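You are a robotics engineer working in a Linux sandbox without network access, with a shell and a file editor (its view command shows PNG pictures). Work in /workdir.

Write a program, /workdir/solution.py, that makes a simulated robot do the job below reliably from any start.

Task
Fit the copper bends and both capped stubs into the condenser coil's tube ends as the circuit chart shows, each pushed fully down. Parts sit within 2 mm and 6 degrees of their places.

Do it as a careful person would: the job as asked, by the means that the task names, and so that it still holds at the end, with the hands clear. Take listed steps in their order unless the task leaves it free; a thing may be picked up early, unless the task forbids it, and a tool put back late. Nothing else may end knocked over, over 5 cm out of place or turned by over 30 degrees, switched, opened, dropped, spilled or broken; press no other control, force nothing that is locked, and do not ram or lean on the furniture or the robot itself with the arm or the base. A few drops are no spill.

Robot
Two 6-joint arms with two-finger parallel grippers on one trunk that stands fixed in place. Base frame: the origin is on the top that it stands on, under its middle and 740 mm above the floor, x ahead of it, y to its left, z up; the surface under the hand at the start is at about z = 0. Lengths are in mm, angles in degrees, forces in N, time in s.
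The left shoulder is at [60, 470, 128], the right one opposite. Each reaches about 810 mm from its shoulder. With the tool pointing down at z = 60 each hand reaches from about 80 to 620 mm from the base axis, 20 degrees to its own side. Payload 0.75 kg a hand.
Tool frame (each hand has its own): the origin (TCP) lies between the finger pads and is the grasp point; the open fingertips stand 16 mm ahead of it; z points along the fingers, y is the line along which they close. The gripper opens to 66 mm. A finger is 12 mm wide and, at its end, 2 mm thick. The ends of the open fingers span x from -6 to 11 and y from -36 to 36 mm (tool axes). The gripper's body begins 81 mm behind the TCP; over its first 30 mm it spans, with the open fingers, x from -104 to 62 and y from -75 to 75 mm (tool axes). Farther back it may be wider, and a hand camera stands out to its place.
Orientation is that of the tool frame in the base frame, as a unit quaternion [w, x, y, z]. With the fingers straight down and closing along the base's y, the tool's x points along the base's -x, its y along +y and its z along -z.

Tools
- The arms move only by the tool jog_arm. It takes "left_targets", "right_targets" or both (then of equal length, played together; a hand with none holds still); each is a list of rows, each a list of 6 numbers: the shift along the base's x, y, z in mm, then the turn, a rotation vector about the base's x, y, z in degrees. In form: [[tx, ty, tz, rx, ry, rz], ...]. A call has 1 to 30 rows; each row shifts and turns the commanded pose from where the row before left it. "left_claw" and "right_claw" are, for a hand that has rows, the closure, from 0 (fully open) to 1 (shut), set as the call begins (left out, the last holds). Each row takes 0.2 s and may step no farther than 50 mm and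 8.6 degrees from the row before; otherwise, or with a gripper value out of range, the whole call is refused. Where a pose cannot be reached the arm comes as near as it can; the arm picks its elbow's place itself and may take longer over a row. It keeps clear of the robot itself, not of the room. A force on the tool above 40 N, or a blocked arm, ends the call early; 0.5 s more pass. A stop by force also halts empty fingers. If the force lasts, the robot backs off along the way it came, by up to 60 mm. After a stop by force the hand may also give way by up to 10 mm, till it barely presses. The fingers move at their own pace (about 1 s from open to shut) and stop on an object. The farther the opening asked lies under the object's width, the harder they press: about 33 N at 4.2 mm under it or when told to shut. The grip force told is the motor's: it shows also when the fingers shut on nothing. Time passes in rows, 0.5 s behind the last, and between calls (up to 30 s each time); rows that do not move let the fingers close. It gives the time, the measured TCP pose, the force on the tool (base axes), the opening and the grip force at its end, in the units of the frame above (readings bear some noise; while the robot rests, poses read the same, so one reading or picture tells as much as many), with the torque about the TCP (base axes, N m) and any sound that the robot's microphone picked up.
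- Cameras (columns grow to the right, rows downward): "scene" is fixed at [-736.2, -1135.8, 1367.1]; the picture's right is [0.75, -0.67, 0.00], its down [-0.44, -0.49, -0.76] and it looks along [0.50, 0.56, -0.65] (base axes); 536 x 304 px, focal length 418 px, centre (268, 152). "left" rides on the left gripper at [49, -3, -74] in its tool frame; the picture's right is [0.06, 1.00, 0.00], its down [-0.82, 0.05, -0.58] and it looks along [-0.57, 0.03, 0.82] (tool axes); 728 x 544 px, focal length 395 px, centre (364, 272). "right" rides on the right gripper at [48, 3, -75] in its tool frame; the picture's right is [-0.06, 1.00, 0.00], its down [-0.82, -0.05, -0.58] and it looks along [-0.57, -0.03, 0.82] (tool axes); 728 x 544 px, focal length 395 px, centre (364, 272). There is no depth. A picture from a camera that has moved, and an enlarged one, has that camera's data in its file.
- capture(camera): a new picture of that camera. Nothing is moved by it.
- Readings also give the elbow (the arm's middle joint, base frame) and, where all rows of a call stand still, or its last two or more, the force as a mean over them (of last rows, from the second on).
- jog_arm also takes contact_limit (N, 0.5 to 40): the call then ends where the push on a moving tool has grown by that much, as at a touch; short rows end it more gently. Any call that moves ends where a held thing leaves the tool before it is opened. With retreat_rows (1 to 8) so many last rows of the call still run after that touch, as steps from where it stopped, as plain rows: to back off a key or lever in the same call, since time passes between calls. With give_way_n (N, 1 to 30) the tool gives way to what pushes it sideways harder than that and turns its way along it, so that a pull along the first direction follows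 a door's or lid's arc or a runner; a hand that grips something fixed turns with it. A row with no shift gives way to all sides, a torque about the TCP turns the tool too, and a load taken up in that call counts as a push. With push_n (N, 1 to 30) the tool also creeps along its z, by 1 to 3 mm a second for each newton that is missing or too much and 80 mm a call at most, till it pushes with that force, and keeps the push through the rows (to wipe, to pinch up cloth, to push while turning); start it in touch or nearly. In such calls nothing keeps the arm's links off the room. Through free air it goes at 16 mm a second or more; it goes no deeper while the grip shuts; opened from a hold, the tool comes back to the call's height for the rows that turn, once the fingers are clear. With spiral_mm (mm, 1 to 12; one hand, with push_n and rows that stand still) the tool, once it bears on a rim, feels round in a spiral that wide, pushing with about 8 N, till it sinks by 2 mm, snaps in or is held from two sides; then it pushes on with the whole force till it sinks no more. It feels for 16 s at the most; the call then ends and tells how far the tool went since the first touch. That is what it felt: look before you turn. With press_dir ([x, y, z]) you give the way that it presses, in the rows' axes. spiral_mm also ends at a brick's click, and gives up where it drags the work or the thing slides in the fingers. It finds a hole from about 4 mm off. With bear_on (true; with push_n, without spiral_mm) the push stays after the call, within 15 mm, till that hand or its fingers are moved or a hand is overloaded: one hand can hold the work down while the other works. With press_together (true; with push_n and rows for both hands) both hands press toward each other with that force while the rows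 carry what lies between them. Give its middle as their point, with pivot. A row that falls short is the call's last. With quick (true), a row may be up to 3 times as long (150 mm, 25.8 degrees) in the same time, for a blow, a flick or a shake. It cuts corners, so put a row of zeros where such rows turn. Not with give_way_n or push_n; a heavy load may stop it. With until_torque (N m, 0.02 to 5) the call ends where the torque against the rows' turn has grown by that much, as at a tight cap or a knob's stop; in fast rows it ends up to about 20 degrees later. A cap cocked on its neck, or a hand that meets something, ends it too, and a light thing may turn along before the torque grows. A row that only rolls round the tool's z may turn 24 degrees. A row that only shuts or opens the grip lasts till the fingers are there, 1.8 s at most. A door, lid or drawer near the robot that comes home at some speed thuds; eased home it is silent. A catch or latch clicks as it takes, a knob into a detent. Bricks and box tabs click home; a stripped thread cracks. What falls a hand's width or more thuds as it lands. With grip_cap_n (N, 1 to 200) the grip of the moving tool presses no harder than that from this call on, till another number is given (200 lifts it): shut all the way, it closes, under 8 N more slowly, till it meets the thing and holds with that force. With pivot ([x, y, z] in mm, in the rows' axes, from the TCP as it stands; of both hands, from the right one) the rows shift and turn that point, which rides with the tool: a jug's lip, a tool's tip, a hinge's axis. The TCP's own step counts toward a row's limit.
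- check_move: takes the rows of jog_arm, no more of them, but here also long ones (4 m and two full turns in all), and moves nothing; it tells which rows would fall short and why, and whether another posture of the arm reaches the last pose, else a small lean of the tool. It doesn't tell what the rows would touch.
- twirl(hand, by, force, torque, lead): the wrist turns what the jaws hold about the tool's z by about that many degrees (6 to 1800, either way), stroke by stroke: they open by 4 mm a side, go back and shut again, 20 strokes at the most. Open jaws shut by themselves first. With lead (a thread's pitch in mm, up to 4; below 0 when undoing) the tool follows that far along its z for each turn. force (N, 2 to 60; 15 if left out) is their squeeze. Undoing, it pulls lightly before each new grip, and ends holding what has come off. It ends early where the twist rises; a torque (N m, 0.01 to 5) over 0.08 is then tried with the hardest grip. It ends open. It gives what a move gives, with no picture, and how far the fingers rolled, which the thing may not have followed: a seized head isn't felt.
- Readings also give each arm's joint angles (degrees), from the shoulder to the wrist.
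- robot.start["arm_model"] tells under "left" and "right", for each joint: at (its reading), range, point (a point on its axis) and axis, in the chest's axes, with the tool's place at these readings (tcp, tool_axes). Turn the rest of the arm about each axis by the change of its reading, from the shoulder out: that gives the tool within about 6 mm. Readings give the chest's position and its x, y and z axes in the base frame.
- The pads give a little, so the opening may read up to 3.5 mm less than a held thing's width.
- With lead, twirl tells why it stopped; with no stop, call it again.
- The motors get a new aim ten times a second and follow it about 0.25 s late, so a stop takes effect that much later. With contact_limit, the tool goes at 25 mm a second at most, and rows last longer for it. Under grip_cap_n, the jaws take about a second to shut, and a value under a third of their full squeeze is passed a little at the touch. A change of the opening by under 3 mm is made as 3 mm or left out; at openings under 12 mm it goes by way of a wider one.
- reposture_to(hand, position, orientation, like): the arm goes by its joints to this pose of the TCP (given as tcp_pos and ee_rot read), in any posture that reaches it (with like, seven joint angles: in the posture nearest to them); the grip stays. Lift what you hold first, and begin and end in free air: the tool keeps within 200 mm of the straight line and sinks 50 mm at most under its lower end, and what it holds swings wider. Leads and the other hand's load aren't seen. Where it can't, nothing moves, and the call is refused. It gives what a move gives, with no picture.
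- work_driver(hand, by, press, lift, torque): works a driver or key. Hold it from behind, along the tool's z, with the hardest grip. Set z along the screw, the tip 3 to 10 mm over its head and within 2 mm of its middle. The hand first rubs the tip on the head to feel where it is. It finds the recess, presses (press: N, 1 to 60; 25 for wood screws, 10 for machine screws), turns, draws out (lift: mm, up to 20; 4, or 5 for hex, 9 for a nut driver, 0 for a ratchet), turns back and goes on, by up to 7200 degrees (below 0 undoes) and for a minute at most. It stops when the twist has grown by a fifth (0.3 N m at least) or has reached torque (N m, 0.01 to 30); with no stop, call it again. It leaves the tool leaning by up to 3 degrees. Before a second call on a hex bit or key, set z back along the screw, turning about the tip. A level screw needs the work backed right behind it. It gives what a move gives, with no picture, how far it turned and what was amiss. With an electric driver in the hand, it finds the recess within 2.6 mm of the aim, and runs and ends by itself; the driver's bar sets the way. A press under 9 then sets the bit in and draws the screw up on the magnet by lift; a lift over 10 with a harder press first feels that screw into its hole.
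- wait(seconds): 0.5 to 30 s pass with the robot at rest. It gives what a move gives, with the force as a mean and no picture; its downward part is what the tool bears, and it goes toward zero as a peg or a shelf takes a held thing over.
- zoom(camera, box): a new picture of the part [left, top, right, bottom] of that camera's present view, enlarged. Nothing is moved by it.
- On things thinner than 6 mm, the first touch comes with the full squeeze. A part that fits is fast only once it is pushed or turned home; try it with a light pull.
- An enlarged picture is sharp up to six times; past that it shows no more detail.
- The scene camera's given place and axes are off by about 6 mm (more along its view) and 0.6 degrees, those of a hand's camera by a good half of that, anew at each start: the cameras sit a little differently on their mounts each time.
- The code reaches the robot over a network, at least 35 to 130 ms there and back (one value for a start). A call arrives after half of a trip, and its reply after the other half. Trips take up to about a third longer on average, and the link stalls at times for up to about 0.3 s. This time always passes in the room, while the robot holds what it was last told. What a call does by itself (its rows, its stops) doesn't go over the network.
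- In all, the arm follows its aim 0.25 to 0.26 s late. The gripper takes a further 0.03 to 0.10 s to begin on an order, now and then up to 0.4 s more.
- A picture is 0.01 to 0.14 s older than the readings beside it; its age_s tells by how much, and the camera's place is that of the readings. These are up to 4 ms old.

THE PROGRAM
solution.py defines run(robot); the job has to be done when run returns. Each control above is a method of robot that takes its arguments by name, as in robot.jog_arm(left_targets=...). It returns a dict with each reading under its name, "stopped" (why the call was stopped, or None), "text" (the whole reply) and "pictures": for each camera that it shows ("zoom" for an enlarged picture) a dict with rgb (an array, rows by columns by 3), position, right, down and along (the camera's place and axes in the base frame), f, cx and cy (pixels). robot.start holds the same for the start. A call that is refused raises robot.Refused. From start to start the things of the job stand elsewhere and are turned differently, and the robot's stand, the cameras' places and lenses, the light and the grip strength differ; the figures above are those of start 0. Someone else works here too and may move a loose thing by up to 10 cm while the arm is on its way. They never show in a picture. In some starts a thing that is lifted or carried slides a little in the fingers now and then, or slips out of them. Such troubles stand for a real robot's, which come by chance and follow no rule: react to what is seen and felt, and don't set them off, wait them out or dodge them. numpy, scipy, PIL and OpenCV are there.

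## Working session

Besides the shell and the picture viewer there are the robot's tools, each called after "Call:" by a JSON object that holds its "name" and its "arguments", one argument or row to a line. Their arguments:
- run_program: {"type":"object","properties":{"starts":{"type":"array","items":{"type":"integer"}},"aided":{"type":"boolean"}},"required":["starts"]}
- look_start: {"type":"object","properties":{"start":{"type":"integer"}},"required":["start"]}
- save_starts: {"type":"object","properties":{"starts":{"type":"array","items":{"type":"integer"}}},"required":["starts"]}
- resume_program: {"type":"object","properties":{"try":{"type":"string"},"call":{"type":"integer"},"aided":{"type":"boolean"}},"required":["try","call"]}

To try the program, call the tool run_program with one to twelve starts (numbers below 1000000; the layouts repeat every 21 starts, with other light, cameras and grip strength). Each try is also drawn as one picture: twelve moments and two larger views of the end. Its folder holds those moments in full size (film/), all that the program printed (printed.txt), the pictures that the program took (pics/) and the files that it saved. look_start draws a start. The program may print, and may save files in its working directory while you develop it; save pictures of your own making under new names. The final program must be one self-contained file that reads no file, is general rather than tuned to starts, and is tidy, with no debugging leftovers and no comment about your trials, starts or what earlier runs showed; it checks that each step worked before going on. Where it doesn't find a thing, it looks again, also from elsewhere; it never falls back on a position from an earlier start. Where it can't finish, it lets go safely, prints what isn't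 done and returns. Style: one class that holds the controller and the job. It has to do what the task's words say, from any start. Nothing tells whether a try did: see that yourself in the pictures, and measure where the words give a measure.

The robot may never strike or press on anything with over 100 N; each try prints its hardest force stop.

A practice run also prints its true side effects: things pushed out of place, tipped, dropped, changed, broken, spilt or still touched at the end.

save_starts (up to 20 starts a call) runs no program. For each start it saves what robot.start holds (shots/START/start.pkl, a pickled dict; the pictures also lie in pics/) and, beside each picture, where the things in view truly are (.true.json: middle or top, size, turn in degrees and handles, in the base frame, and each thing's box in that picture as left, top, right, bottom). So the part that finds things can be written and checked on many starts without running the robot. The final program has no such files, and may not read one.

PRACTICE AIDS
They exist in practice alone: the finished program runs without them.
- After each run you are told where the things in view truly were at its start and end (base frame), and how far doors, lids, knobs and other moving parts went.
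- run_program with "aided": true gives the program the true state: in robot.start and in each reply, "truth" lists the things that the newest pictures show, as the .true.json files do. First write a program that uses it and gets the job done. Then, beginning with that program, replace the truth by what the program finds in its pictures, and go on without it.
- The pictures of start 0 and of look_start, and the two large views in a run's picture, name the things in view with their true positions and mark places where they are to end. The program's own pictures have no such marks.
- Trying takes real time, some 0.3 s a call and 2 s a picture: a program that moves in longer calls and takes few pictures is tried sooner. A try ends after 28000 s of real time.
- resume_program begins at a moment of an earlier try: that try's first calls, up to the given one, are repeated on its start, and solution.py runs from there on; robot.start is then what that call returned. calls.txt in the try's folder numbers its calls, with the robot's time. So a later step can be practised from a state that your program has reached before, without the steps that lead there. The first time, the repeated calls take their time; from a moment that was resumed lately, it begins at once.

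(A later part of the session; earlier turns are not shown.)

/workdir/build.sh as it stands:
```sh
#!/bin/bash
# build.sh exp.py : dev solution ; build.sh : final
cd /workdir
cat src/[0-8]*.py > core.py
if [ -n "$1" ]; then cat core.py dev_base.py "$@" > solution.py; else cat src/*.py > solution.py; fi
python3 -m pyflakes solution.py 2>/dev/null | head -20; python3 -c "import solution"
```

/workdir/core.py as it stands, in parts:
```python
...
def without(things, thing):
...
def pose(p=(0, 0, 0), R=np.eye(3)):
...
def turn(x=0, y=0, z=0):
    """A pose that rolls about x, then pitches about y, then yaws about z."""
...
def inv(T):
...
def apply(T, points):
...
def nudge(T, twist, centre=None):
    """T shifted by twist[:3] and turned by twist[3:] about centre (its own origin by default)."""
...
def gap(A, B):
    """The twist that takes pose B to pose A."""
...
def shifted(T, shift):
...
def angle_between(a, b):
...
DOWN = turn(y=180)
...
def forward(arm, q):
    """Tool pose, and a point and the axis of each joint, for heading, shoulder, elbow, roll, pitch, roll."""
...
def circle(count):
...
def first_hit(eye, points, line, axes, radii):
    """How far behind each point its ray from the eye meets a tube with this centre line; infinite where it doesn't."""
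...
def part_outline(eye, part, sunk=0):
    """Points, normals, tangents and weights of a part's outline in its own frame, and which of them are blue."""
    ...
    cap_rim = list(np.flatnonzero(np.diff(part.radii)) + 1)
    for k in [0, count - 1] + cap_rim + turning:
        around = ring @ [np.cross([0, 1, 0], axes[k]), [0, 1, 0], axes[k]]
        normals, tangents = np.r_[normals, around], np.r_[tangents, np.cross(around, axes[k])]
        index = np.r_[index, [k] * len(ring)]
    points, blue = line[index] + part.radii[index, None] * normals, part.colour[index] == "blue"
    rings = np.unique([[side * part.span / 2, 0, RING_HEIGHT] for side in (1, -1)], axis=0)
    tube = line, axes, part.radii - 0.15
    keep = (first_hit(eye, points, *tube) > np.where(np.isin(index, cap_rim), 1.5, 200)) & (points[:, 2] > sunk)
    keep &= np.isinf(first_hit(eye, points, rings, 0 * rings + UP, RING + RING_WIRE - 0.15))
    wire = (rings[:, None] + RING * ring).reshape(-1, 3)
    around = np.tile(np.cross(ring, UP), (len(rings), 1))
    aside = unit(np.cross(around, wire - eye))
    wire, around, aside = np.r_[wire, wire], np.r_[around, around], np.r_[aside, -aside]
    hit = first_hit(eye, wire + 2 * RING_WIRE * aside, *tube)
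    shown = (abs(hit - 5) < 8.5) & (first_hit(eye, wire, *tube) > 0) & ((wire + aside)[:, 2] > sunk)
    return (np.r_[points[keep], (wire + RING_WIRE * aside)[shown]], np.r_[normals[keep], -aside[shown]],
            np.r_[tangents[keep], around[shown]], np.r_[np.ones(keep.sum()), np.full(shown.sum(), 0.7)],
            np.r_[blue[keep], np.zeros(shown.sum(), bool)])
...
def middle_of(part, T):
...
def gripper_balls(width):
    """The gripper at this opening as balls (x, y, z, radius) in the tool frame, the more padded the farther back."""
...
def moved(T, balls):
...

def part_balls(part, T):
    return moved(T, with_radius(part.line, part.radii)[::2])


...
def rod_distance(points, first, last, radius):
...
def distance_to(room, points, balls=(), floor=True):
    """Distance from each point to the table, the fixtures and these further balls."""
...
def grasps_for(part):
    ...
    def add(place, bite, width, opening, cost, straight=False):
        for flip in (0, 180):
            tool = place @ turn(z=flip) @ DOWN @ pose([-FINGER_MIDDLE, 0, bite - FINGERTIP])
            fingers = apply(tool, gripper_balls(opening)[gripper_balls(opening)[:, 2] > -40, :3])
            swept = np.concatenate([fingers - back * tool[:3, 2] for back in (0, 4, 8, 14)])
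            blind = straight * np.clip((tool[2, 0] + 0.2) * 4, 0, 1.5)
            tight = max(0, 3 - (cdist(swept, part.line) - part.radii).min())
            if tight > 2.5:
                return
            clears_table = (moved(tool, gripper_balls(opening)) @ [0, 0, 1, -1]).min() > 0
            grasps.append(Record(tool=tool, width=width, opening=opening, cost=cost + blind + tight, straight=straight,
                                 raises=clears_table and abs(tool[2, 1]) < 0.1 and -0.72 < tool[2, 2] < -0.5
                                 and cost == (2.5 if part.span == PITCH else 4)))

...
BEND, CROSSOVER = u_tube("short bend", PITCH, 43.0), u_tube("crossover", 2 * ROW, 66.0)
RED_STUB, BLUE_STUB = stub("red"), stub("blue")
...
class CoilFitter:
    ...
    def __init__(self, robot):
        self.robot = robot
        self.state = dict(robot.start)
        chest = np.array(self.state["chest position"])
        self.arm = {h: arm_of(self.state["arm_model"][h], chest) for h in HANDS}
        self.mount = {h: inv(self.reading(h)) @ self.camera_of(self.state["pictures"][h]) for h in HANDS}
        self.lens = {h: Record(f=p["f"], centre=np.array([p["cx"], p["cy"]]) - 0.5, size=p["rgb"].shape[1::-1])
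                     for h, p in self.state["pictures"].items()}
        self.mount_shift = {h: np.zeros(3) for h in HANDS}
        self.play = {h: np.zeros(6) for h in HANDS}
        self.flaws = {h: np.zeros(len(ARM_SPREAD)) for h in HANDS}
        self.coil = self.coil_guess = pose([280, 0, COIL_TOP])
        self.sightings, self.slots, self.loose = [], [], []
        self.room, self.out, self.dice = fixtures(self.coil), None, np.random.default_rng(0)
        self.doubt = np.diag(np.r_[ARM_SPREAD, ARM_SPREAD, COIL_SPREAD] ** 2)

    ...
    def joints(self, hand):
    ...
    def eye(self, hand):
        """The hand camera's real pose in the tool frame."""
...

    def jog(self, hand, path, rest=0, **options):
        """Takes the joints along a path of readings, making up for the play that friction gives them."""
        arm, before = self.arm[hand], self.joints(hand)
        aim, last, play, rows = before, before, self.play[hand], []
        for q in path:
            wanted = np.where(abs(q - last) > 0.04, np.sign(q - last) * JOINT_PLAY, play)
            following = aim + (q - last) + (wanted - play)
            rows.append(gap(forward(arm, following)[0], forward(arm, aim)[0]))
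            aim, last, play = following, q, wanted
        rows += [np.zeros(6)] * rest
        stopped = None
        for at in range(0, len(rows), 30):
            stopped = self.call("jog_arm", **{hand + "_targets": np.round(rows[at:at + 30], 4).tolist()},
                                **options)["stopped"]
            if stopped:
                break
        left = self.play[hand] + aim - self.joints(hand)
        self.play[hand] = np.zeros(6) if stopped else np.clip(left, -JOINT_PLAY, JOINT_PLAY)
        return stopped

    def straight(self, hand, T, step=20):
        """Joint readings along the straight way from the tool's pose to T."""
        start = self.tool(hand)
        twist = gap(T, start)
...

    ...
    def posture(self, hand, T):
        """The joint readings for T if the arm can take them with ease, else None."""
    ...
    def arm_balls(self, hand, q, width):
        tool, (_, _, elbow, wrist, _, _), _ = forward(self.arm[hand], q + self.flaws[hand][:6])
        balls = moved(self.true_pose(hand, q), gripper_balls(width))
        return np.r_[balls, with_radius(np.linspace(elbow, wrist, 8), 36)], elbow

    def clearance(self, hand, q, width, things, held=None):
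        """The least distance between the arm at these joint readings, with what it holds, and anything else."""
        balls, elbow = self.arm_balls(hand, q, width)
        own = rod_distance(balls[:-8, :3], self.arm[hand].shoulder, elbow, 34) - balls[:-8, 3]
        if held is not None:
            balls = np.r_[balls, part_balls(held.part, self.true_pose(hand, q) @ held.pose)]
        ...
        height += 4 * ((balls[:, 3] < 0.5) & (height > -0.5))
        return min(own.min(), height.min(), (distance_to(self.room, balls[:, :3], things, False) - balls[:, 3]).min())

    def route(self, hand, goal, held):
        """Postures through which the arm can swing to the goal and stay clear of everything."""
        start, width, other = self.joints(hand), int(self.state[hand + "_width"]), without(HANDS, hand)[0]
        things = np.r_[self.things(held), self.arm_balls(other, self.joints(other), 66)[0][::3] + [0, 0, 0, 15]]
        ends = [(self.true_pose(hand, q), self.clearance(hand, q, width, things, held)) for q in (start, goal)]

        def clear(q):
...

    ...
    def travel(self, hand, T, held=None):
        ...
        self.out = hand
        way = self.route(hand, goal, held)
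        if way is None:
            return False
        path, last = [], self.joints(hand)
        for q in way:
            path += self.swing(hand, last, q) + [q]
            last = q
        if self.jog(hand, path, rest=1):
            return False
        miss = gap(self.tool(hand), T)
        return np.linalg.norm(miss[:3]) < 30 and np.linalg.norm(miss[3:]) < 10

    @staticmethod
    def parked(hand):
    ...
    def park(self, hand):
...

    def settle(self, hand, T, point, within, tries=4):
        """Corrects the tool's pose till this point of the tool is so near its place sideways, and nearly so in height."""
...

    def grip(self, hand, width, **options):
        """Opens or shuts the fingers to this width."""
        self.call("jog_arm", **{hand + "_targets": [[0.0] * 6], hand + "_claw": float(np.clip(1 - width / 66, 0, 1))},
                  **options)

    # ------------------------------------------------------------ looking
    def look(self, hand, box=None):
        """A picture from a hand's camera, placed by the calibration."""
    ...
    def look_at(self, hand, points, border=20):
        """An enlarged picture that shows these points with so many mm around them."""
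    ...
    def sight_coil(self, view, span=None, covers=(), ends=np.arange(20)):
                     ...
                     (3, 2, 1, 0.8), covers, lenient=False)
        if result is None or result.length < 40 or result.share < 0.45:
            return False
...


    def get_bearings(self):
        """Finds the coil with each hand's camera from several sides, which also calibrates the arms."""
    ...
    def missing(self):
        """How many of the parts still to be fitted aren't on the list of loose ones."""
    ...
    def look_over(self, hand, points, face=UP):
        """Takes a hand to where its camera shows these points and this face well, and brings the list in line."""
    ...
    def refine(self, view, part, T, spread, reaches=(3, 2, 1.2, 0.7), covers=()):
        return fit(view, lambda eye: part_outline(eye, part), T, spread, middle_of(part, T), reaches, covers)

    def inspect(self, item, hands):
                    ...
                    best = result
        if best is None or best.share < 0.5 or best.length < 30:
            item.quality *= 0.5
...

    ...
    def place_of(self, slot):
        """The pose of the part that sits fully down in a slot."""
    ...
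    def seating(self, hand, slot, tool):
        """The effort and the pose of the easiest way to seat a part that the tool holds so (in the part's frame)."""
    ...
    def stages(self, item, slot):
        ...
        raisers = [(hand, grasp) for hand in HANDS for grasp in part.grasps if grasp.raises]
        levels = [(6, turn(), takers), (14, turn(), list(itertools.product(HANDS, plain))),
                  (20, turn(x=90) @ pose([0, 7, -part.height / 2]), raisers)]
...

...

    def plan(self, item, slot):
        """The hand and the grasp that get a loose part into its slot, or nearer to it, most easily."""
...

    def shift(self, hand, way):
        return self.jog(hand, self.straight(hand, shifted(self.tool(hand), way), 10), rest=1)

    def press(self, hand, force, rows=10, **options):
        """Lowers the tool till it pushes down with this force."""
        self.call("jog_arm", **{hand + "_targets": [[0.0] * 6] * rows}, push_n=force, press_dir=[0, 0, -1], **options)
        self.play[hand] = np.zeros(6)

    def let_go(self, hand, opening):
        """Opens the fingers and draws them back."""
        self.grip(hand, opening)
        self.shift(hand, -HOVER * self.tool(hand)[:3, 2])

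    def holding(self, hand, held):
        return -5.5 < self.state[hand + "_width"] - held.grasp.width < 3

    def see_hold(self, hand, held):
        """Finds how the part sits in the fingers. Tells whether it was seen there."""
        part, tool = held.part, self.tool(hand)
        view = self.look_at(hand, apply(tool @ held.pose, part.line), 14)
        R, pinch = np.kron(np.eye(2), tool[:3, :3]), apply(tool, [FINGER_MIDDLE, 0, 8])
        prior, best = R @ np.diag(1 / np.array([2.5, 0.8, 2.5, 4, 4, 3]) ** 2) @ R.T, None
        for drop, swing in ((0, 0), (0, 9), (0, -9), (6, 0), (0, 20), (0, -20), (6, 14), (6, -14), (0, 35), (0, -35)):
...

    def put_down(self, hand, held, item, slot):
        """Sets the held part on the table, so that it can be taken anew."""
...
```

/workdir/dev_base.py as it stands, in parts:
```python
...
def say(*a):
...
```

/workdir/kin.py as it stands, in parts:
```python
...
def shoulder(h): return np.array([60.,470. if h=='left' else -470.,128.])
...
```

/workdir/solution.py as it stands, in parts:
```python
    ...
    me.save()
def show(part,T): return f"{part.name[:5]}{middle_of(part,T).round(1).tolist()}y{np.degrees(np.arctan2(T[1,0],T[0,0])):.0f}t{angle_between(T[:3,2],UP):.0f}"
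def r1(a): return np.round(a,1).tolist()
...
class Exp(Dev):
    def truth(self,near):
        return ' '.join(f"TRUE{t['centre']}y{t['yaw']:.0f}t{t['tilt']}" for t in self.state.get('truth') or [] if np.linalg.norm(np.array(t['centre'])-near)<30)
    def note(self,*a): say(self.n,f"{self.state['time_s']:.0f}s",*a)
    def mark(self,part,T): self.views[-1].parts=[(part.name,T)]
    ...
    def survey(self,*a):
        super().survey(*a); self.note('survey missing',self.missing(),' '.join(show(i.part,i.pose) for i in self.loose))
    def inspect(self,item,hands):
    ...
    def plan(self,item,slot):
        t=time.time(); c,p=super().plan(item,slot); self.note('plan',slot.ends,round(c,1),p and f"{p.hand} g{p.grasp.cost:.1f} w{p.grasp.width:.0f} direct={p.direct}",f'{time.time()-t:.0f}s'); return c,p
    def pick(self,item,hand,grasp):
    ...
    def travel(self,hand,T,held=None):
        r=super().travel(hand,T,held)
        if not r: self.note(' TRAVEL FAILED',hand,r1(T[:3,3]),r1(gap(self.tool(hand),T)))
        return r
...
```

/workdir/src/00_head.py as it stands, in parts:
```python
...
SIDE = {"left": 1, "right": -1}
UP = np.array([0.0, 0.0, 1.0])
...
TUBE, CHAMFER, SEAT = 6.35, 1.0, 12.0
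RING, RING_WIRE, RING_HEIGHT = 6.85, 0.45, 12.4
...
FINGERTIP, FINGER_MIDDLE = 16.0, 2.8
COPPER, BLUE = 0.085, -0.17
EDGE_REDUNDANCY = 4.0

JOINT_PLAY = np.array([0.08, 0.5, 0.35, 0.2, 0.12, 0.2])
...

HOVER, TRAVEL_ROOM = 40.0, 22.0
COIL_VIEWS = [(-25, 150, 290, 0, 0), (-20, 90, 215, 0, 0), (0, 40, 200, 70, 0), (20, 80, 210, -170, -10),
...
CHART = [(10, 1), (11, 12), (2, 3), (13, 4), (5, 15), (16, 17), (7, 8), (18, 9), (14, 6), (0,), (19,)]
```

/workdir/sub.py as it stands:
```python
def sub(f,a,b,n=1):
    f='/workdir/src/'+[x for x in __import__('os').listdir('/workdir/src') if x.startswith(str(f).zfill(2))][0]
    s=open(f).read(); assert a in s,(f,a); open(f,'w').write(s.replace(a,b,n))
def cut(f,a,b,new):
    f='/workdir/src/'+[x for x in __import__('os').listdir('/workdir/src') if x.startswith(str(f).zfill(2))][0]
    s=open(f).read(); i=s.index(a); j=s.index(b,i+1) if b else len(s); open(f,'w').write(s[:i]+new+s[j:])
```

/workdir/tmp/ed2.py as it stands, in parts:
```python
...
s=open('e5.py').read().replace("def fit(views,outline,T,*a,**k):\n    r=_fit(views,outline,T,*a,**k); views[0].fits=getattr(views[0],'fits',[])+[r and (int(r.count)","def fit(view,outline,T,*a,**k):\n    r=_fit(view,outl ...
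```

View /workdir/tmp/o.png

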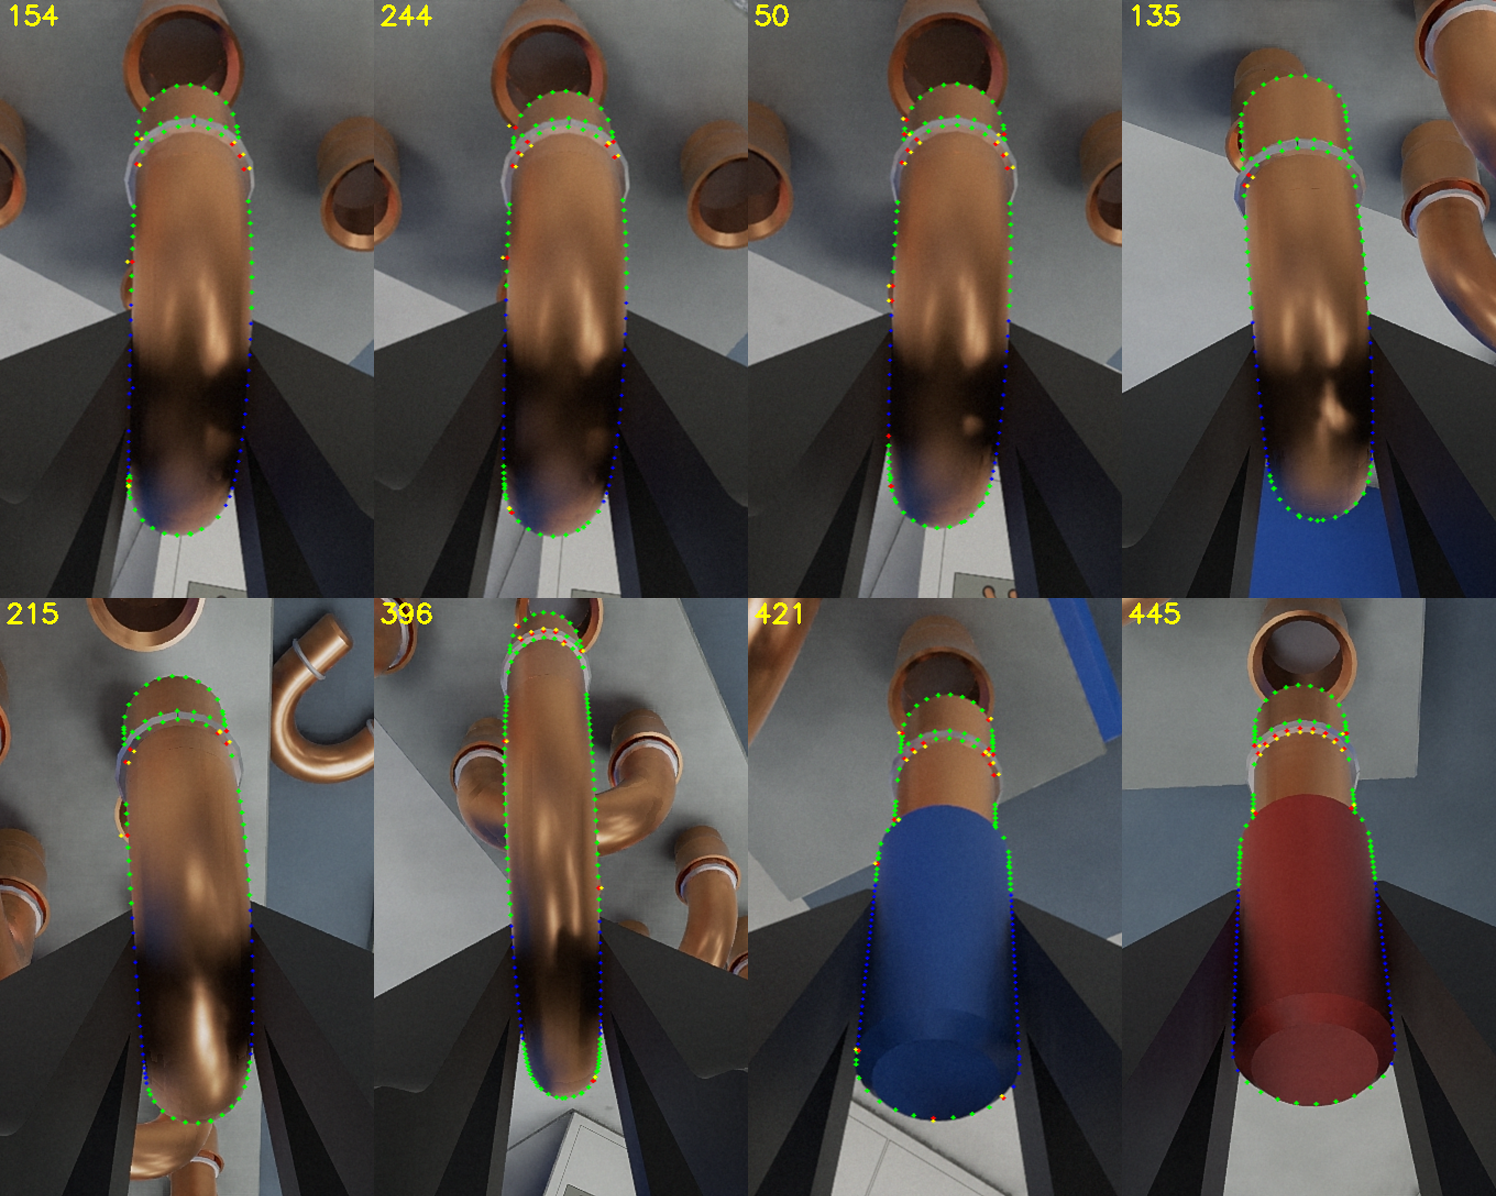

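```bash
cd /workdir; cat > tmp/ed5.py <<'E'
from sub import *
cut(25,"    keep = (first_hit(eye, points, *tube) >","    wire = (rings",'''    behind = np.minimum(first_hit(eye, points, *tube),
                        first_hit(eye, points, rings, 0 * rings + UP, RING + RING_WIRE - 0.15))
    keep = (behind > np.where(np.isin(index, cap_rim), 1.5, 200)) & (points[:, 2] > sunk)
''')
cut(40,"    def jog(","    def straight(",'''    def jog(self, hand, path, rest=0):
        """Takes the joints along a path of readings, making up for their play. Tells whether nothing stopped them."""
        arm, before = self.arm[hand], self.joints(hand)
        aim, last, play, rows = before, before, self.play[hand], []
        for q in path:
            wanted = np.where(abs(q - last) > 0.04, np.sign(q - last) * JOINT_PLAY, play)
            following = aim + (q - last) + (wanted - play)
            row = gap(forward(arm, following)[0], forward(arm, aim)[0])
            pieces = 1 + int(max(np.linalg.norm(row[:3]) / 49, np.linalg.norm(row[3:]) / 8.4))
            rows += [row / pieces] * pieces
            aim, last, play = following, q, wanted
        rows += [np.zeros(6)] * rest
        for at in range(0, len(rows), 30):
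            reply = self.call("jog_arm", **{hand + "_targets": np.round(rows[at:at + 30], 4).tolist()})
            if reply["stopped"] or "out of reach" in reply["text"]:
                self.play[hand] = np.zeros(6)
                return False
        self.play[hand] = np.clip(self.play[hand] + aim - self.joints(hand), -JOINT_PLAY, JOINT_PLAY)
        return True

''')
cut(40,"    def clearance(","        if held is not None",'''    def own_room(self, hand, q):
        """How far the gripper is from where the robot won't take it: near its own upper arm and the arm's base."""
        (tool, points, _), shoulder = forward(self.arm[hand], q), self.arm[hand].shoulder
        balls = moved(tool, gripper_balls(66))
        to_base = np.maximum(np.linalg.norm(balls[:, :2] - shoulder[:2], axis=1) - 112, balls[:, 2] - 80)
        return (np.minimum(rod_distance(balls[:, :3], shoulder, points[2], 78), to_base) - balls[:, 3]).min()

    def clearance(self, hand, q, width, things, held=None):
        """The least distance between the arm at these joint readings, with what it holds, and anything else."""
        balls, own = self.arm_balls(hand, q, width), self.own_room(hand, q)
''')
sub(40,"        return min(own.min(), height.min(), (distance_to(self.room, balls[:, :3], things, False) - balls[:, 3]).min())",
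       "        return min(2 * own, height.min(), (distance_to(self.room, balls[:, :3], things, False) - balls[:, 3]).min())")
sub(40,"tool, (_, _, elbow, wrist, _, _), _ = forward(self.arm[hand], q + self.flaws[hand][:6])","elbow, wrist = forward(self.arm[hand], q + self.flaws[hand][:6])[1][2:4]")
sub(40,"np.linspace(elbow, wrist, 8), 36)], elbow","np.linspace(elbow, wrist, 8), 36)]")
sub(40,"self.joints(other), 66)[0][::3]","self.joints(other), 66)[::3]")
cut(40,"        way = self.route(hand, goal, held)\n","        miss = gap(self.tool(hand), T)",'''        way = self.route(hand, goal, held)
        if way is None and self.tool(hand)[2, 3] < 240:
            self.shift(hand, HOVER * UP)
            way = self.route(hand, goal, held)
        if way is None:
            return False
        path, last = [], self.joints(hand)
        for q in way:
            path += self.swing(hand, last, q) + [q]
            last = q
        if not self.jog(hand, path, rest=1):
            return False
''')
cut(40,"    def settle(","    def grip(",'''    def shift(self, hand, way):
        return self.jog(hand, self.straight(hand, shifted(self.tool(hand), way), 10), rest=1)

    def reach(self, hand, T, point, within, step=8):
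        """Goes straight to T and corrects the pose till this point of the tool is so near its place.

        Height counts less. Tells whether the point came near enough to go on."""
        for _ in range(5):
            if not self.jog(hand, self.straight(hand, T, step), rest=1):
                return False
            miss = np.linalg.norm((apply(self.tool(hand), point) - apply(T, point)) * [1, 1, 0.4])
            if miss < within:
                break
        return miss < within + 2

    def press(self, hand, force, sideways=np.zeros((8, 3))):
        """Lowers the tool till it pushes down with this force, while it makes these sideways steps."""
        self.call("jog_arm", **{hand + "_targets": np.round(np.c_[sideways, 0 * sideways], 3).tolist()},
                  push_n=force, press_dir=[0, 0, -1])
        self.play[hand] = np.zeros(6)

''')
sub(40,'''    def grip(self, hand, width, **options):
        """Opens or shuts the fingers to this width."""
        self.call("jog_arm", **{hand + "_targets": [[0.0] * 6], hand + "_claw": float(np.clip(1 - width / 66, 0, 1))},
                  **options)
''','''    def grip(self, hand, width):
        """Opens or shuts the fingers to this width."""
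        self.call("jog_arm", **{hand + "_targets": [[0.0] * 6], hand + "_claw": 1 - width / 66})
''')
sub(40,"result.length < 40 or result.share < 0.45","result.length < 45 or result.share < 0.5")
sub(50,"return fit(view, lambda eye: part_outline(eye, part), T, spread, middle_of(part, T), reaches, covers)","return fit(view, lambda eye: part_outline(eye, part), T, spread, middle_of(part, T), reaches, covers)")
sub(50,"best.share < 0.5 or best.length < 30","best.share < SURE or best.length < 40")
sub(0,"EDGE_REDUNDANCY = 4.0","EDGE_REDUNDANCY, SURE = 4.0, 0.66")
cut(60,"        levels = [(6, turn()","    def plan(",'''        levels = [(6, turn(), 1, takers), (14, turn(), 1, list(itertools.product(HANDS, plain))),
                  (20, turn(x=90) @ pose([0, 7, -part.height / 2]), 6, raisers)]
        return Record(spots=spots, things=things, levels=levels, part=part, known={})

    def staging(self, hand, stages, tool, opening, limit=np.inf):
        """The cost and the pose of the best way to set down a part that the tool holds so."""
        part, things = stages.part, stages.things
        for level, (cost, attitude, leeway, next_holds) in enumerate(stages.levels):
            best, good = (np.inf, None), 0
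            flips = [attitude @ turn(z=yaw) for yaw in (0, 180)]
            dips = [max(0, -lowest(moved(T @ tool, gripper_balls(opening)))) for T in flips]
            flips = [shifted(T, dip * UP) for T, dip in zip(flips, dips) if dip <= leeway]
            for (index, spot), yaw, T in itertools.product(enumerate(stages.spots), range(0, 360, 30), flips):
                if cost >= limit or good > 12 or best[0] < cost + 0.5:
                    break
                P = pose(spot) @ turn(z=yaw) @ T
                if self.posture(hand, P @ tool) is None:
                    continue
                if (level, index, yaw) not in stages.known:
                    free = distance_to(self.room, apply(P, part.line[::3]), things, floor=False).min() > TUBE + 6
                    stages.known[level, index, yaw] = free and (next_holds is None or any(
                        self.effort(other, P @ grasp.tool, grasp.opening, things) < 2.2 for other, grasp in next_holds))
                if stages.known[level, index, yaw]:
                    effort = cost + self.effort(hand, P @ tool, opening, things)
                    good += effort < np.inf
                    best = (effort, P) if effort < best[0] else best
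            if best[1] is not None:
                return best
        return np.inf, None

''')
sub(30,"def part_balls(",'''def lowest(balls):
    return (balls[:, 2] - balls[:, 3]).min()


def part_balls(''')
sub(30,"(moved(tool, gripper_balls(opening)) @ [0, 0, 1, -1]).min() > 0","lowest(moved(tool, gripper_balls(opening))) > 0")
E
PYTHONPATH=. python3 tmp/ed5.py
cat > src/70_handle.py <<'E'

    # ------------------------------------------------------------ handling

    def let_go(self, hand, opening):
        """Opens the fingers and draws them back."""
        self.grip(hand, opening)
        self.held = None
        self.shift(hand, -HOVER * self.tool(hand)[:3, 2])

    def holding(self):
        return self.held is not None and -5.5 < self.state[self.held.hand + "_width"] - self.held.grasp.width < 3

    def see_hold(self):
        """Finds how the part sits in the fingers. Tells whether that is sure."""
        held, part, tool = self.held, self.held.part, self.tool(self.held.hand)
        view = self.look_at(held.hand, apply(tool @ held.pose, part.line), 16)
        R, pinch = np.kron(np.eye(2), tool[:3, :3]), apply(tool, [FINGER_MIDDLE, 0, 8])
        prior, best = R @ np.diag(1 / np.array([2.5, 0.8, 2.5, 4, 4, 3]) ** 2) @ R.T, None
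        for drop, swing in itertools.product((0, 4, 8, -4), (0, 6, -6, 13, -13, 21, -21, 32, -32)):
            guess = nudge(tool @ held.pose, np.r_[-drop * UP, swing * tool[:3, 1]], pinch)
            result = fit(view, lambda eye: part_outline(eye, part), guess, prior, pinch, (3, 2, 1.2, 0.7))
            if result is not None and (best is None or result.length * result.share > best.length * best.share + 3):
                best = result
            if best is not None and best.share > 0.93 and best.length > 66 and swing < -6:
                break
        if best is None or best.share < SURE:
            return False
        held.pose = inv(view.camera @ inv(view.eye)) @ best.pose
        return best.length * best.share > 48

    def pick(self, item, hand, grasp):
        """Takes a loose part up. Tells whether the hand holds it."""
        part, tip = item.part, [FINGER_MIDDLE, 0, FINGERTIP]
        self.grip(hand, grasp.opening)
        if not self.travel(hand, item.pose @ grasp.tool @ pose(-HOVER * UP)):
            return False
        view = self.look_at(hand, apply(item.pose, part.line))
        found = self.refine(view, part, item.pose, [4, 4, 3, 1.5, 1.5, 3], (5, 3, 2, 1.2, 0.7), self.things(item))
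        if found is None or found.share < SURE:
            return False
        item.pose = found.pose
        T = item.pose @ grasp.tool
        if self.reach(hand, T @ pose(-18 * UP), tip, 2) and self.reach(hand, T, tip, 1.2, 5):
            self.grip(hand, 0)
            self.held = Record(hand=hand, item=item, part=part, pose=inv(self.tool(hand)) @ item.pose, grasp=grasp)
        if not self.holding():
            self.let_go(hand, grasp.opening)
            return False
        self.loose = without(self.loose, item)
        self.shift(hand, HOVER * UP)
        return True

    def carry(self, goal):
        """Brings the held part above the goal. Tells whether it got there."""
        held = self.held
        return self.holding() and self.travel(held.hand, shifted(goal, HOVER * UP) @ inv(held.pose), held) and self.holding()

    def put_down(self, slot):
        """Sets the held part on the table, so that it can be taken anew; failing that, on what is below it."""
        held, hand, item = self.held, self.held.hand, self.held.item
        self.see_hold()
        stages, hanging = self.stages(item, slot), pose(R=(DOWN @ held.pose)[:3, :3])
        stages.levels.append((30, shifted(hanging, -lowest(part_balls(held.part, hanging)) * UP), np.inf, None))
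        for _ in range(3):
            goal = self.staging(hand, stages, inv(held.pose), held.grasp.opening)[1]
            if goal is not None and self.carry(goal):
                self.see_hold()
                self.reach(hand, shifted(goal, 7 * UP) @ inv(held.pose), held.pose[:3, 3], 2)
                break
        for _ in range(5):
            if not self.holding():
                return
            self.press(hand, 3)
            if self.state[hand + "_force"][2] > 2 or lowest(part_balls(held.part, self.tool(hand) @ held.pose)) < 1:
                break
        item.pose, item.quality, item.staged = self.tool(hand) @ held.pose, 0.3, True
        self.loose.append(item)
        self.shift(hand, 2 * UP)
        self.let_go(hand, held.grasp.opening)

    def push_in(self, goal):
        """Pushes the held part down into the tube ends, wiggling it where it sticks. Tells whether it went in."""
        hand, tips = self.held.hand, self.held.pose[:3, 3]
        miss = np.zeros(3)
        for force, wiggle in ((5, 0), (6, 1.5), (7, 2.5), (10, 3)):
            way = np.r_[np.zeros((2, 3)), np.tile(wiggle * circle(6), (2 if wiggle else 1, 1)), np.zeros((2, 3))]
            self.press(hand, force, np.diff(way - miss * [1, 1, 0], axis=0, prepend=0))
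            miss = apply(self.tool(hand), tips) - goal[:3, 3]
            if miss[2] < 3:
                self.press(hand, 10, np.zeros((4, 3)))
                return True
            if not self.holding() or miss[2] > SEAT - 1 and (wiggle or np.linalg.norm(miss[:2]) > 2.5):
                break
        return False

    def insert(self, slot):
        """Puts the held part into its slot and lets go. Tells whether it is in there."""
        held, hand = self.held, self.held.hand
        effort, goal = self.seating(hand, slot, inv(held.pose))
        if effort == np.inf or not self.carry(goal):
            return False
        covers = np.r_[self.things(), part_balls(held.part, self.tool(hand) @ held.pose)]
        self.sight_coil(self.look(hand), covers=covers)
        goal = min((self.place_of(slot) @ turn(z=yaw) for yaw in slot.part.yaws),
                   key=lambda option: np.linalg.norm(gap(option, goal)))
        for attempt in range(4):
            if not (self.holding() and self.see_hold()):
                return False
            T, aside = goal @ inv(held.pose), np.r_[self.dice.normal(0, 0.5, 2), 0] * (attempt > 1)
            if self.effort(hand, T, 22, self.things()) == np.inf:
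                return False
            if self.reach(hand, shifted(T, aside + (SEAT + 6) * UP), held.pose[:3, 3], 0.8) and self.push_in(goal):
                proud = self.standing_proud(hand, slot)
                if proud < 4 or attempt == 3:
                    self.shift(hand, 4 * UP)
                    self.let_go(hand, 22 if held.part.span else 26)
                    return True
            if self.holding():
                self.shift(hand, (goal[2, 3] + HOVER - (self.tool(hand) @ held.pose)[2, 3]) * UP)
        return False

    def standing_proud(self, hand, slot):
        """How far the part in a slot stands above its place as the hand sees it now; infinite if it isn't there."""
        part, place = slot.part, self.place_of(slot)
        view = self.look_at(hand, apply(place, part.line))
        results = [fit(view, lambda eye: part_outline(eye, part, SEAT + 1 - rise), shifted(place, rise * UP),
                       [1, 1, 3, 2, 2, 1], middle_of(part, place), (3, 2, 1.2, 0.7), self.things(slot))
                   for rise in (0, 4, 8)]
        best = max((result for result in results if result is not None and result.share > SURE),
                   key=lambda result: result.length * result.share, default=None)
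        return np.inf if best is None else middle_of(part, best.pose)[2] - middle_of(part, place)[2]

    def press_home(self, slot):
        """Presses on the top of the part in a slot with the shut fingers."""
        things = self.things(slot)
        tops = [(self.place_of(slot) @ pose(slot.part.height * UP) @ turn(z=yaw) @ DOWN
                 @ pose([-FINGER_MIDDLE, 0, -FINGERTIP]), yaw % 180 != 90) for yaw in range(0, 360, 45)]
        options = [(self.effort(hand, T, 0, things) + 2 * along + (hand != self.out), hand, T)
                   for hand in HANDS for T, along in tops]
        effort, hand, T = min(options, key=lambda option: option[0])
        if effort < np.inf and self.travel(hand, shifted(T, HOVER * UP)):
            self.grip(hand, 0)
            if self.reach(hand, shifted(T, 14 * UP), [FINGER_MIDDLE, 0, FINGERTIP], 1):
                self.press(hand, 8)
                self.press(hand, 22)
            self.shift(hand, HOVER * UP)
            self.grip(hand, 66)
E
cat > src/80_job.py <<'E'

    # ------------------------------------------------------------ the job

    def hands_for(self, T):
        return sorted(HANDS, key=lambda hand: -SIDE[hand] * T[1, 3] - 120 * (hand == self.out))

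    def check(self, slot, proud=np.inf):
        """Makes sure that a slot's part is there and fully down, and presses it home where it isn't."""
        place = self.place_of(slot)
        points = apply(place, slot.part.line[slot.part.line[:, 2] > 28][::4])
        slot.filled, unseen = True, 0
        for _ in range(5):
            if proud < FULLY_DOWN or unseen == 2:
                break
            if proud < np.inf:
                self.press_home(slot)
            hand = next((hand for hand in self.hands_for(place) if self.look_over(hand, points, place[:3, 1])), None)
            proud = self.standing_proud(hand, slot) if hand else np.inf
            unseen += proud == np.inf
        slot.filled, slot.down = proud < np.inf, proud < FULLY_DOWN

    def look_for_dropped(self, slot):
        """Looks below the hand for a part that has slipped out of it."""
        held, self.held = self.held, None
        spot = (self.tool(held.hand) @ held.pose)[:3, 3]
        self.grip(held.hand, 66)
        if np.linalg.norm((spot - self.place_of(slot)[:3, 3])[:2]) < 10:
            self.check(slot)
        if not slot.filled:
            self.look_over(held.hand, np.array([[*spot[:2], 30]]))

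    def fill(self, slot):
        """Fits a part into a slot, by way of the table where it has to be taken anew."""
        for _ in range(14):
            items = [item for item in self.loose if item.part is slot.part]
            if self.missing() > self.not_found or not items:
                self.survey()
                items = [item for item in self.loose if item.part is slot.part]
            self.not_found = self.missing()
            if slot.filled or not items:
                return
            item = min(items, key=lambda item: 200 * (item.failures // 2) - item.pose[1, 3] - 1000 * item.staged)
            item.staged = False
            way = self.inspect(item, self.hands_for(item.pose)) and self.plan(item, slot)[1]
            if not (way and self.pick(item, way.hand, way.grasp)):
                item.failures += 1
            elif way.direct and self.insert(slot):
                slot.filled = True
                self.check(slot, self.standing_proud(way.hand, slot))
            elif self.holding():
                self.put_down(slot)
            if self.held:
                self.look_for_dropped(slot)

    def do_job(self):
        if not self.get_bearings():
            return
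        self.slots = [Record(part=BEND if k < 8 else (CROSSOVER, BLUE_STUB, RED_STUB)[k - 8], ends=ends, filled=False,
                             down=False) for k, ends in enumerate(CHART)]
        for slot in self.slots * 3:
            if not slot.filled:
                self.fill(slot)
        self.park(self.out)
E
python3 - <<'E'
from sub import *
sub(40,"self.sightings, self.slots, self.loose = [], [], []","self.sightings, self.slots, self.loose, self.held, self.not_found = [], [], [], None, 0")
sub(0,"HOVER, TRAVEL_ROOM = 40.0, 22.0","HOVER, TRAVEL_ROOM, FULLY_DOWN = 40.0, 22.0, 1.0")
E
cat > e5.py <<'E'
def show(part,T): return f"{part.name[:5]}{middle_of(part,T).round(1).tolist()}y{np.degrees(np.arctan2(T[1,0],T[0,0])):.0f}t{angle_between(T[:3,2],UP):.0f}"
def r1(a): return np.round(a,1).tolist()
_fit=fit
def fit(view,outline,T,*a,**k):
    r=_fit(view,outline,T,*a,**k); view.fits=getattr(view,'fits',[])+[r and (int(r.length),round(float(r.share),2))]; return r
class Exp(Dev):
    def call(self,name,**kw):
        r=super().call(name,**kw)
        if 'out of reach' in r['text']: self.note(' OUT OF REACH',[l for l in r['text'].split('\n') if 'out of reach' in l])
        return r
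    def fits(self):
        f=getattr(self.views[-1],'fits',[]); g=sorted([x for x in f if x],key=lambda x:-x[0]*x[1]); return f"v{self.views[-1].n} n{len(f)} {f[:1]} best{g[:1]}"
    def truth(self,near):
        return ' '.join(f"TRUE{t['centre']}y{t['yaw']:.0f}t{t['tilt']}" for t in self.state.get('truth') or [] if np.linalg.norm(np.array(t['centre'])-near)<30)
    def note(self,*a): say(self.n,f"{self.state['time_s']:.0f}s",*a)
    def mark(self,part,T): self.views[-1].parts=[(part.name,T)]
    def get_bearings(self):
        r=super().get_bearings(); self.note('bearings',r,len(self.sightings),r1(self.coil[:3,3]),r1(self.flaws['left'][:12]),r1(self.flaws['right'][:12])); return r
    def survey(self,*a):
        super().survey(*a); self.note('survey missing',self.missing(),' '.join(show(i.part,i.pose) for i in self.loose))
    def inspect(self,item,hands):
        r=super().inspect(item,hands); self.mark(item.part,item.pose); self.note('inspect',r,show(item.part,item.pose),self.fits(),self.truth(middle_of(item.part,item.pose))); return r
    def plan(self,item,slot):
        t=time.time(); c,p=super().plan(item,slot); self.note('plan',slot.ends,round(c,1),p and f"{p.hand} g{p.grasp.cost:.1f} w{p.grasp.width:.0f} direct={p.direct}",f'{time.time()-t:.0f}s'); return c,p
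    def pick(self,item,hand,grasp):
        r=super().pick(item,hand,grasp); self.mark(item.part,item.pose); self.note('pick',r,show(item.part,item.pose),self.fits(),'w',self.state[hand+'_width'],r and r1(gap(self.held.pose,inv(grasp.tool)))); return r
    def see_hold(self):
        held=self.held; b=held.pose; r=super().see_hold(); T=self.tool(held.hand)@held.pose; self.mark(held.part,T); self.note(' hold',r,r1(gap(held.pose,b)),self.fits(),show(held.part,T),self.truth(middle_of(held.part,T))); return r
    def travel(self,hand,T,held=None):
        r=super().travel(hand,T,held)
        if not r: self.note(' TRAVEL FAILED',hand,r1(T[:3,3]),r1(gap(self.tool(hand),T)))
        return r
    def reach(self,hand,T,point,*a):
        r=super().reach(hand,T,point,*a)
        if not r: self.note(' REACH FAILED',hand,r1(T[:3,3]),r1(gap(self.tool(hand),T)))
        return r
    def sight_coil(self,view,*a,**k):
        r=super().sight_coil(view,*a,**k)
        if not r or view.chi>15: self.note(' coil',r,getattr(view,'chi',None),getattr(view,'fits',None))
        return r
    def push_in(self,goal):
        self.goal=goal; self.tr=[r1(apply(self.tool(self.held.hand),self.held.pose[:3,3])-goal[:3,3])]; r=super().push_in(goal); self.note(' push',r,*self.tr); self.goal=None; return r
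    def press(self,hand,force,*a,**k):
        P=self.held.pose[:3,3] if self.held else [FINGER_MIDDLE,0,FINGERTIP]; b=apply(self.tool(hand),P); super().press(hand,force,*a,**k); e=apply(self.tool(hand),P)
        if getattr(self,'goal',None) is not None: self.tr.append(f"{force}N{r1(e-self.goal[:3,3])}F{self.state[hand+'_force'][2]:.0f}")
        else: self.note(' press',force,'from',r1(b),'to',r1(e),'F',self.state[hand+'_force'],'w',self.state[hand+'_width'])
    def put_down(self,slot):
        item=self.held.item; super().put_down(slot); self.note('put_down',show(item.part,item.pose))
    def insert(self,slot):
        r=super().insert(slot); self.note('insert',r,slot.ends); return r
    def look_for_dropped(self,slot):
        self.note('DROPPED at',r1((self.tool(self.held.hand)@self.held.pose)[:3,3])); super().look_for_dropped(slot); self.note('after drop missing',self.missing())
    def standing_proud(self,hand,slot):
        r=super().standing_proud(hand,slot); self.mark(slot.part,self.place_of(slot)); self.note(' proud',round(r,2),self.fits(),self.truth(middle_of(slot.part,self.place_of(slot)))); return r
    def main(self): self.do_job(); self.note('END',[s.ends for s in self.slots if not s.down])
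E
cat > e7.py <<'E'
class Exp(Exp):
    def check(self,slot,proud=np.inf):
        super().check(slot,2.0 if slot.ends in ((10,1),(0,)) and proud<1 else proud)
E
./build.sh e5.py e7.py; cat tplan.py
```

```text
from ld import *
import time,sys,json
CH=[(10,1),(11,12),(2,3),(13,4),(5,15),(16,17),(7,8),(18,9)]
def world(s):
    class R: pass
    r=R(); r.start=pickle.load(open(f'shots/{s}/start.pkl','rb')); me=CoilFitter(r); tr={}
    for f in glob.glob(f'shots/{s}/**/*.true.json',recursive=True):
        j=json.load(open(f))
        for t in (j if isinstance(j,list) else j['things']): tr[t['name'],tuple(t['centre'])]=t
    tr=list(tr.values()); y0=[t['centre'][1]+258 for t in tr if 'crossover' in t['name']]+[t['centre'][1]-260 for t in tr if 'blue' in t['name']]
    me.coil=pose([279,y0[0],COIL_TOP]); me.room=fixtures(me.coil)
    me.slots=[Record(part=BEND,ends=e,filled=False) for e in CH]+[Record(part=CROSSOVER,ends=(14,6),filled=False),Record(part=BLUE_STUB,ends=(0,),filled=False),Record(part=RED_STUB,ends=(19,),filled=False)]
    for t in tr:
        part=[p for p,k in ((BEND,'short'),(CROSSOVER,'crossover'),(BLUE_STUB,'blue'),(RED_STUB,'red')) if k in t['name']]
        if part:
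            p=part[0]; c=np.array(t['centre'])+[0,0,.8*(t['tilt']>60)]
            T=pose(c)@(turn(x=t['tilt'],z=t['yaw']) if t['tilt']>45 else turn(y=t['tilt'],z=t['yaw']))@pose(-p.height/2*UP)
            me.loose.append(Record(part=p,pose=T,quality=1,failures=0))
    return me
def show(it): 
    T=it.pose; return f"{it.part.name[:5]}{middle_of(it.part,T).round().astype(int).tolist()}y{np.degrees(np.arctan2(T[1,0],T[0,0])):.0f}t{angle_between(T[:3,2],UP):.0f}"
if __name__=='__main__':
  for s in map(int,sys.argv[1:]):
    me=world(s); out=[]; t0=time.time()
    for slot in me.slots:
        for k in range(5):
            c=sorted([i for i in me.loose if i.part is slot.part],key=lambda i:-i.pose[1,3])
            if not c: break
            t=time.time()
            if k==0:
                n=max(1,sum(not x.filled and x.part is slot.part and (me.place_of(x)[1,3]>me.coil[1,3])==(me.place_of(slot)[1,3]>me.coil[1,3]) for x in me.slots)); best=None
                for it in sorted(c[:n],key=lambda i:i.pose[0,3]):
                    r=me.plan(it,slot)
                    if best is None or r[0]<best[0][0]: best=(r,it)
                    if r[0]<4: break
                (cost,p),it=best
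            else: cost,p=me.plan(it,slot)
            t=time.time()-t
            if p is None: out.append('NONE '+show(it)); me.loose=without(me.loose,it); break
            if cost>3 or t>4: out.append(f"{show(it)} {p.hand[0]} c{cost:.1f} g{p.grasp.cost:.1f} w{p.grasp.width:.0f} l{angle_between((it.pose@p.grasp.tool)[:3,2],-UP):.0f} {'D' if p.direct else 'S'} {t:.0f}s")
            if p.direct: me.loose=without(me.loose,it); break
            it.pose=me.staging(p.hand,me.stages(it,slot),p.grasp.tool,p.grasp.opening)[1]; out[-1]+=' ->'+show(it)
        slot.filled=True
    print(s,me.coil[1,3],round(time.time()-t0),'s\n   '+'\n   '.join(out),flush=True)
```

```bash
cd /workdir; (python3 tplan.py 1 6 8 12 16 17 20 3 4 7 18 > tmp/tp1.txt 2>&1 &) ; (python3 tplan.py 0 2 5 9 10 11 13 14 15 19 > tmp/tp2.txt 2>&1 &) ; sleep 200; cat tmp/tp1.txt tmp/tp2.txt
```

```text
1 0.0 20 s
   short[217, 246, 22]y120t0 l c3.7 g2.0 w13 l29 D 2s
   short[233, 177, 22]y95t0 l c13.7 g2.5 w51 l45 S 4s ->short[247, 330, 22]y0t0
   short[127, 345, 7]y-62t91 l c26.3 g5.6 w13 l14 S 2s ->short[203, 374, 7]y0t90
   short[203, 374, 7]y0t90 l c9.8 g2.5 w51 l37 S 4s ->short[269, 396, 22]y150t0
   short[215, -29, 22]y-58t0 r c9.0 g2.5 w51 l45 S 5s ->short[27, -110, 22]y30t0
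6 50.0 35 s
   short[209, 57, 22]y-95t0 r c9.0 g2.5 w51 l36 S 11s ->short[27, 138, 22]y60t0
   short[194, 404, 22]y-135t0 l c9.0 g2.5 w51 l12 S 7s ->short[225, 402, 22]y-120t0
   short[174, 54, 7]y-90t91 r c25.5 g4.0 w13 l1 S 4s ->short[5, -126, 7]y90t90
   short[5, -126, 7]y90t90 r c9.1 g2.5 w51 l45 S 4s ->short[5, -126, 22]y90t0
   short[133, -338, 22]y-32t0 r c8.9 g2.5 w51 l28 S 3s ->short[159, -346, 22]y-90t0
8 0.0 25 s
   short[163, 191, 32]y-143t0 l c0.7 g0.0 w13 l14 D 8s
   short[65, 136, 7]y-99t91 l c9.1 g2.5 w51 l46 S 7s ->short[27, 132, 22]y30t0
   short[157, -2, 11]y18t86 l c24.6 g2.5 w51 l24 S 3s ->short[27, 132, 7]y60t90
   short[27, 132, 7]y60t90 r c9.0 g2.5 w51 l37 S 5s ->short[-17, 154, 22]y-120t0
12 50.0 7 s
   short[269, 357, 7]y-67t91 l c24.5 g4.0 w13 l1 S 2s ->short[291, 380, 7]y-150t90
   short[291, 380, 7]y-150t90 l c9.3 g2.5 w51 l45 S 4s ->short[291, 380, 22]y0t0
16 -50.0 6 s
   short[183, -64, 7]y158t91 r c25.1 g4.0 w13 l1 S 2s ->short[27, -116, 7]y30t90
   short[27, -116, 7]y30t90 r c10.6 g2.5 w51 l45 S 3s ->short[27, -116, 22]y90t0
   short[198, -421, 22]y70t0 r c3.1 g2.0 w13 l29 D 0s
17 50.0 14 s
   short[211, 302, 7]y88t91 l c23.0 g2.5 w51 l19 S 2s ->short[247, 402, 7]y-30t90
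   short[247, 402, 7]y-30t90 l c9.9 g2.5 w51 l37 S 4s ->short[291, 446, 22]y150t0
   short[212, 122, 22]y-99t0 l c8.9 g2.5 w51 l36 S 3s ->short[27, 116, 22]y-120t0
20 0.0 22 s
   short[161, 320, 12]y-122t94 l c24.5 g4.0 w13 l4 S 2s ->short[225, 352, 7]y150t90
   short[225, 352, 7]y150t90 l c9.7 g2.5 w51 l45 S 4s ->short[247, 330, 22]y0t0
   short[225, -115, 22]y88t0 r c11.6 g5.2 w13 l53 S 8s ->short[27, -110, 22]y90t0
   short[207, -57, 7]y-88t91 r c9.4 g2.5 w51 l38 S 4s ->short[27, -110, 22]y120t0
3 0.0 23 s
   short[219, 91, 7]y23t91 l c27.9 g5.7 w13 l23 S 2s ->short[27, 110, 7]y-150t90
   short[27, 110, 7]y-150t90 l c9.1 g2.5 w51 l45 S 3s ->short[27, 110, 22]y30t0
   short[188, -129, 27]y63t15 r c2.6 g2.0 w13 l16 D 4s
   short[215, -215, 22]y-50t0 r c5.2 g2.0 w13 l29 D 3s
   short[63, -173, 7]y131t91 r c12.2 g2.5 w51 l38 S 4s ->short[27, -176, 22]y90t0
4 50.0 14 s
   short[226, -89, 22]y-112t0 r c11.2 g4.7 w13 l48 S 6s ->short[247, -280, 22]y-120t0
   short[197, 84, 7]y58t91 l c23.0 g2.5 w51 l19 S 3s ->short[27, 116, 7]y-90t90
   short[27, 116, 7]y-90t90 l c11.0 g2.5 w51 l45 S 4s ->short[27, 116, 22]y60t0
7 -50.0 10 s
   short[211, -82, 7]y132t91 r c23.2 g2.5 w51 l37 S 2s ->short[27, -116, 7]y90t90
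   short[27, -116, 7]y90t90 r c9.1 g2.5 w51 l45 S 4s ->short[5, -116, 22]y90t0
18 50.0 14 s
   short[44, 331, 22]y-61t0 l c3.1 g0.6 w13 l27 D 0s
   short[217, 117, 7]y113t91 r c24.7 g4.0 w13 l37 S 2s ->short[27, 116, 7]y-120t90
   short[27, 116, 7]y-120t90 l c9.1 g2.5 w51 l45 S 4s ->short[27, 116, 22]y30t0
   short[228, -33, 22]y-96t0 r c8.9 g2.5 w51 l45 S 3s ->short[27, -126, 22]y30t0
0 0.0 16 s
   short[211, 45, 22]y-99t0 l c8.9 g2.5 w51 l45 S 9s ->short[27, 110, 22]y-150t0
   short[227, -34, 22]y82t0 l c8.9 g2.5 w51 l45 S 5s ->short[27, 110, 22]y30t0
2 0.0 9 s
   short[216, 201, 22]y-116t0 l c10.2 g3.7 w13 l34 S 3s ->short[247, 330, 22]y-120t0
   short[166, -388, 22]y-40t0 r c8.9 g2.5 w51 l28 S 2s ->short[203, -374, 22]y0t0
5 50.0 10 s
   short[154, 353, 27]y-109t15 l c10.6 g3.1 w13 l26 S 2s ->short[225, 402, 22]y180t0
   short[225, 171, 22]y121t0 l c10.8 g3.7 w13 l34 S 3s ->short[27, 138, 22]y90t0
9 0.0 8 s
   short[131, 363, 22]y16t0 l c9.0 g2.5 w51 l28 S 2s ->short[203, 374, 22]y0t0
10 50.0 1 s
   
11 0.0 5 s
   short[229, -87, 22]y105t0 l c11.9 g5.2 w13 l51 S 4s ->short[27, -110, 22]y0t0
13 0.0 6 s
   short[209, -67, 22]y-92t0 l c8.9 g2.5 w51 l45 S 5s ->short[27, -132, 22]y120t0
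14 0.0 8 s
   short[229, -105, 22]y-74t0 l c11.8 g5.2 w13 l51 S 3s ->short[27, -110, 22]y180t0
15 50.0 6 s
   short[187, 427, 22]y-97t0 l c8.9 g2.5 w51 l36 S 2s ->short[225, 402, 22]y-120t0
19 50.0 5 s
   short[210, 68, 22]y101t0 l c8.9 g2.5 w51 l36 S 4s ->short[27, 116, 22]y30t0
```

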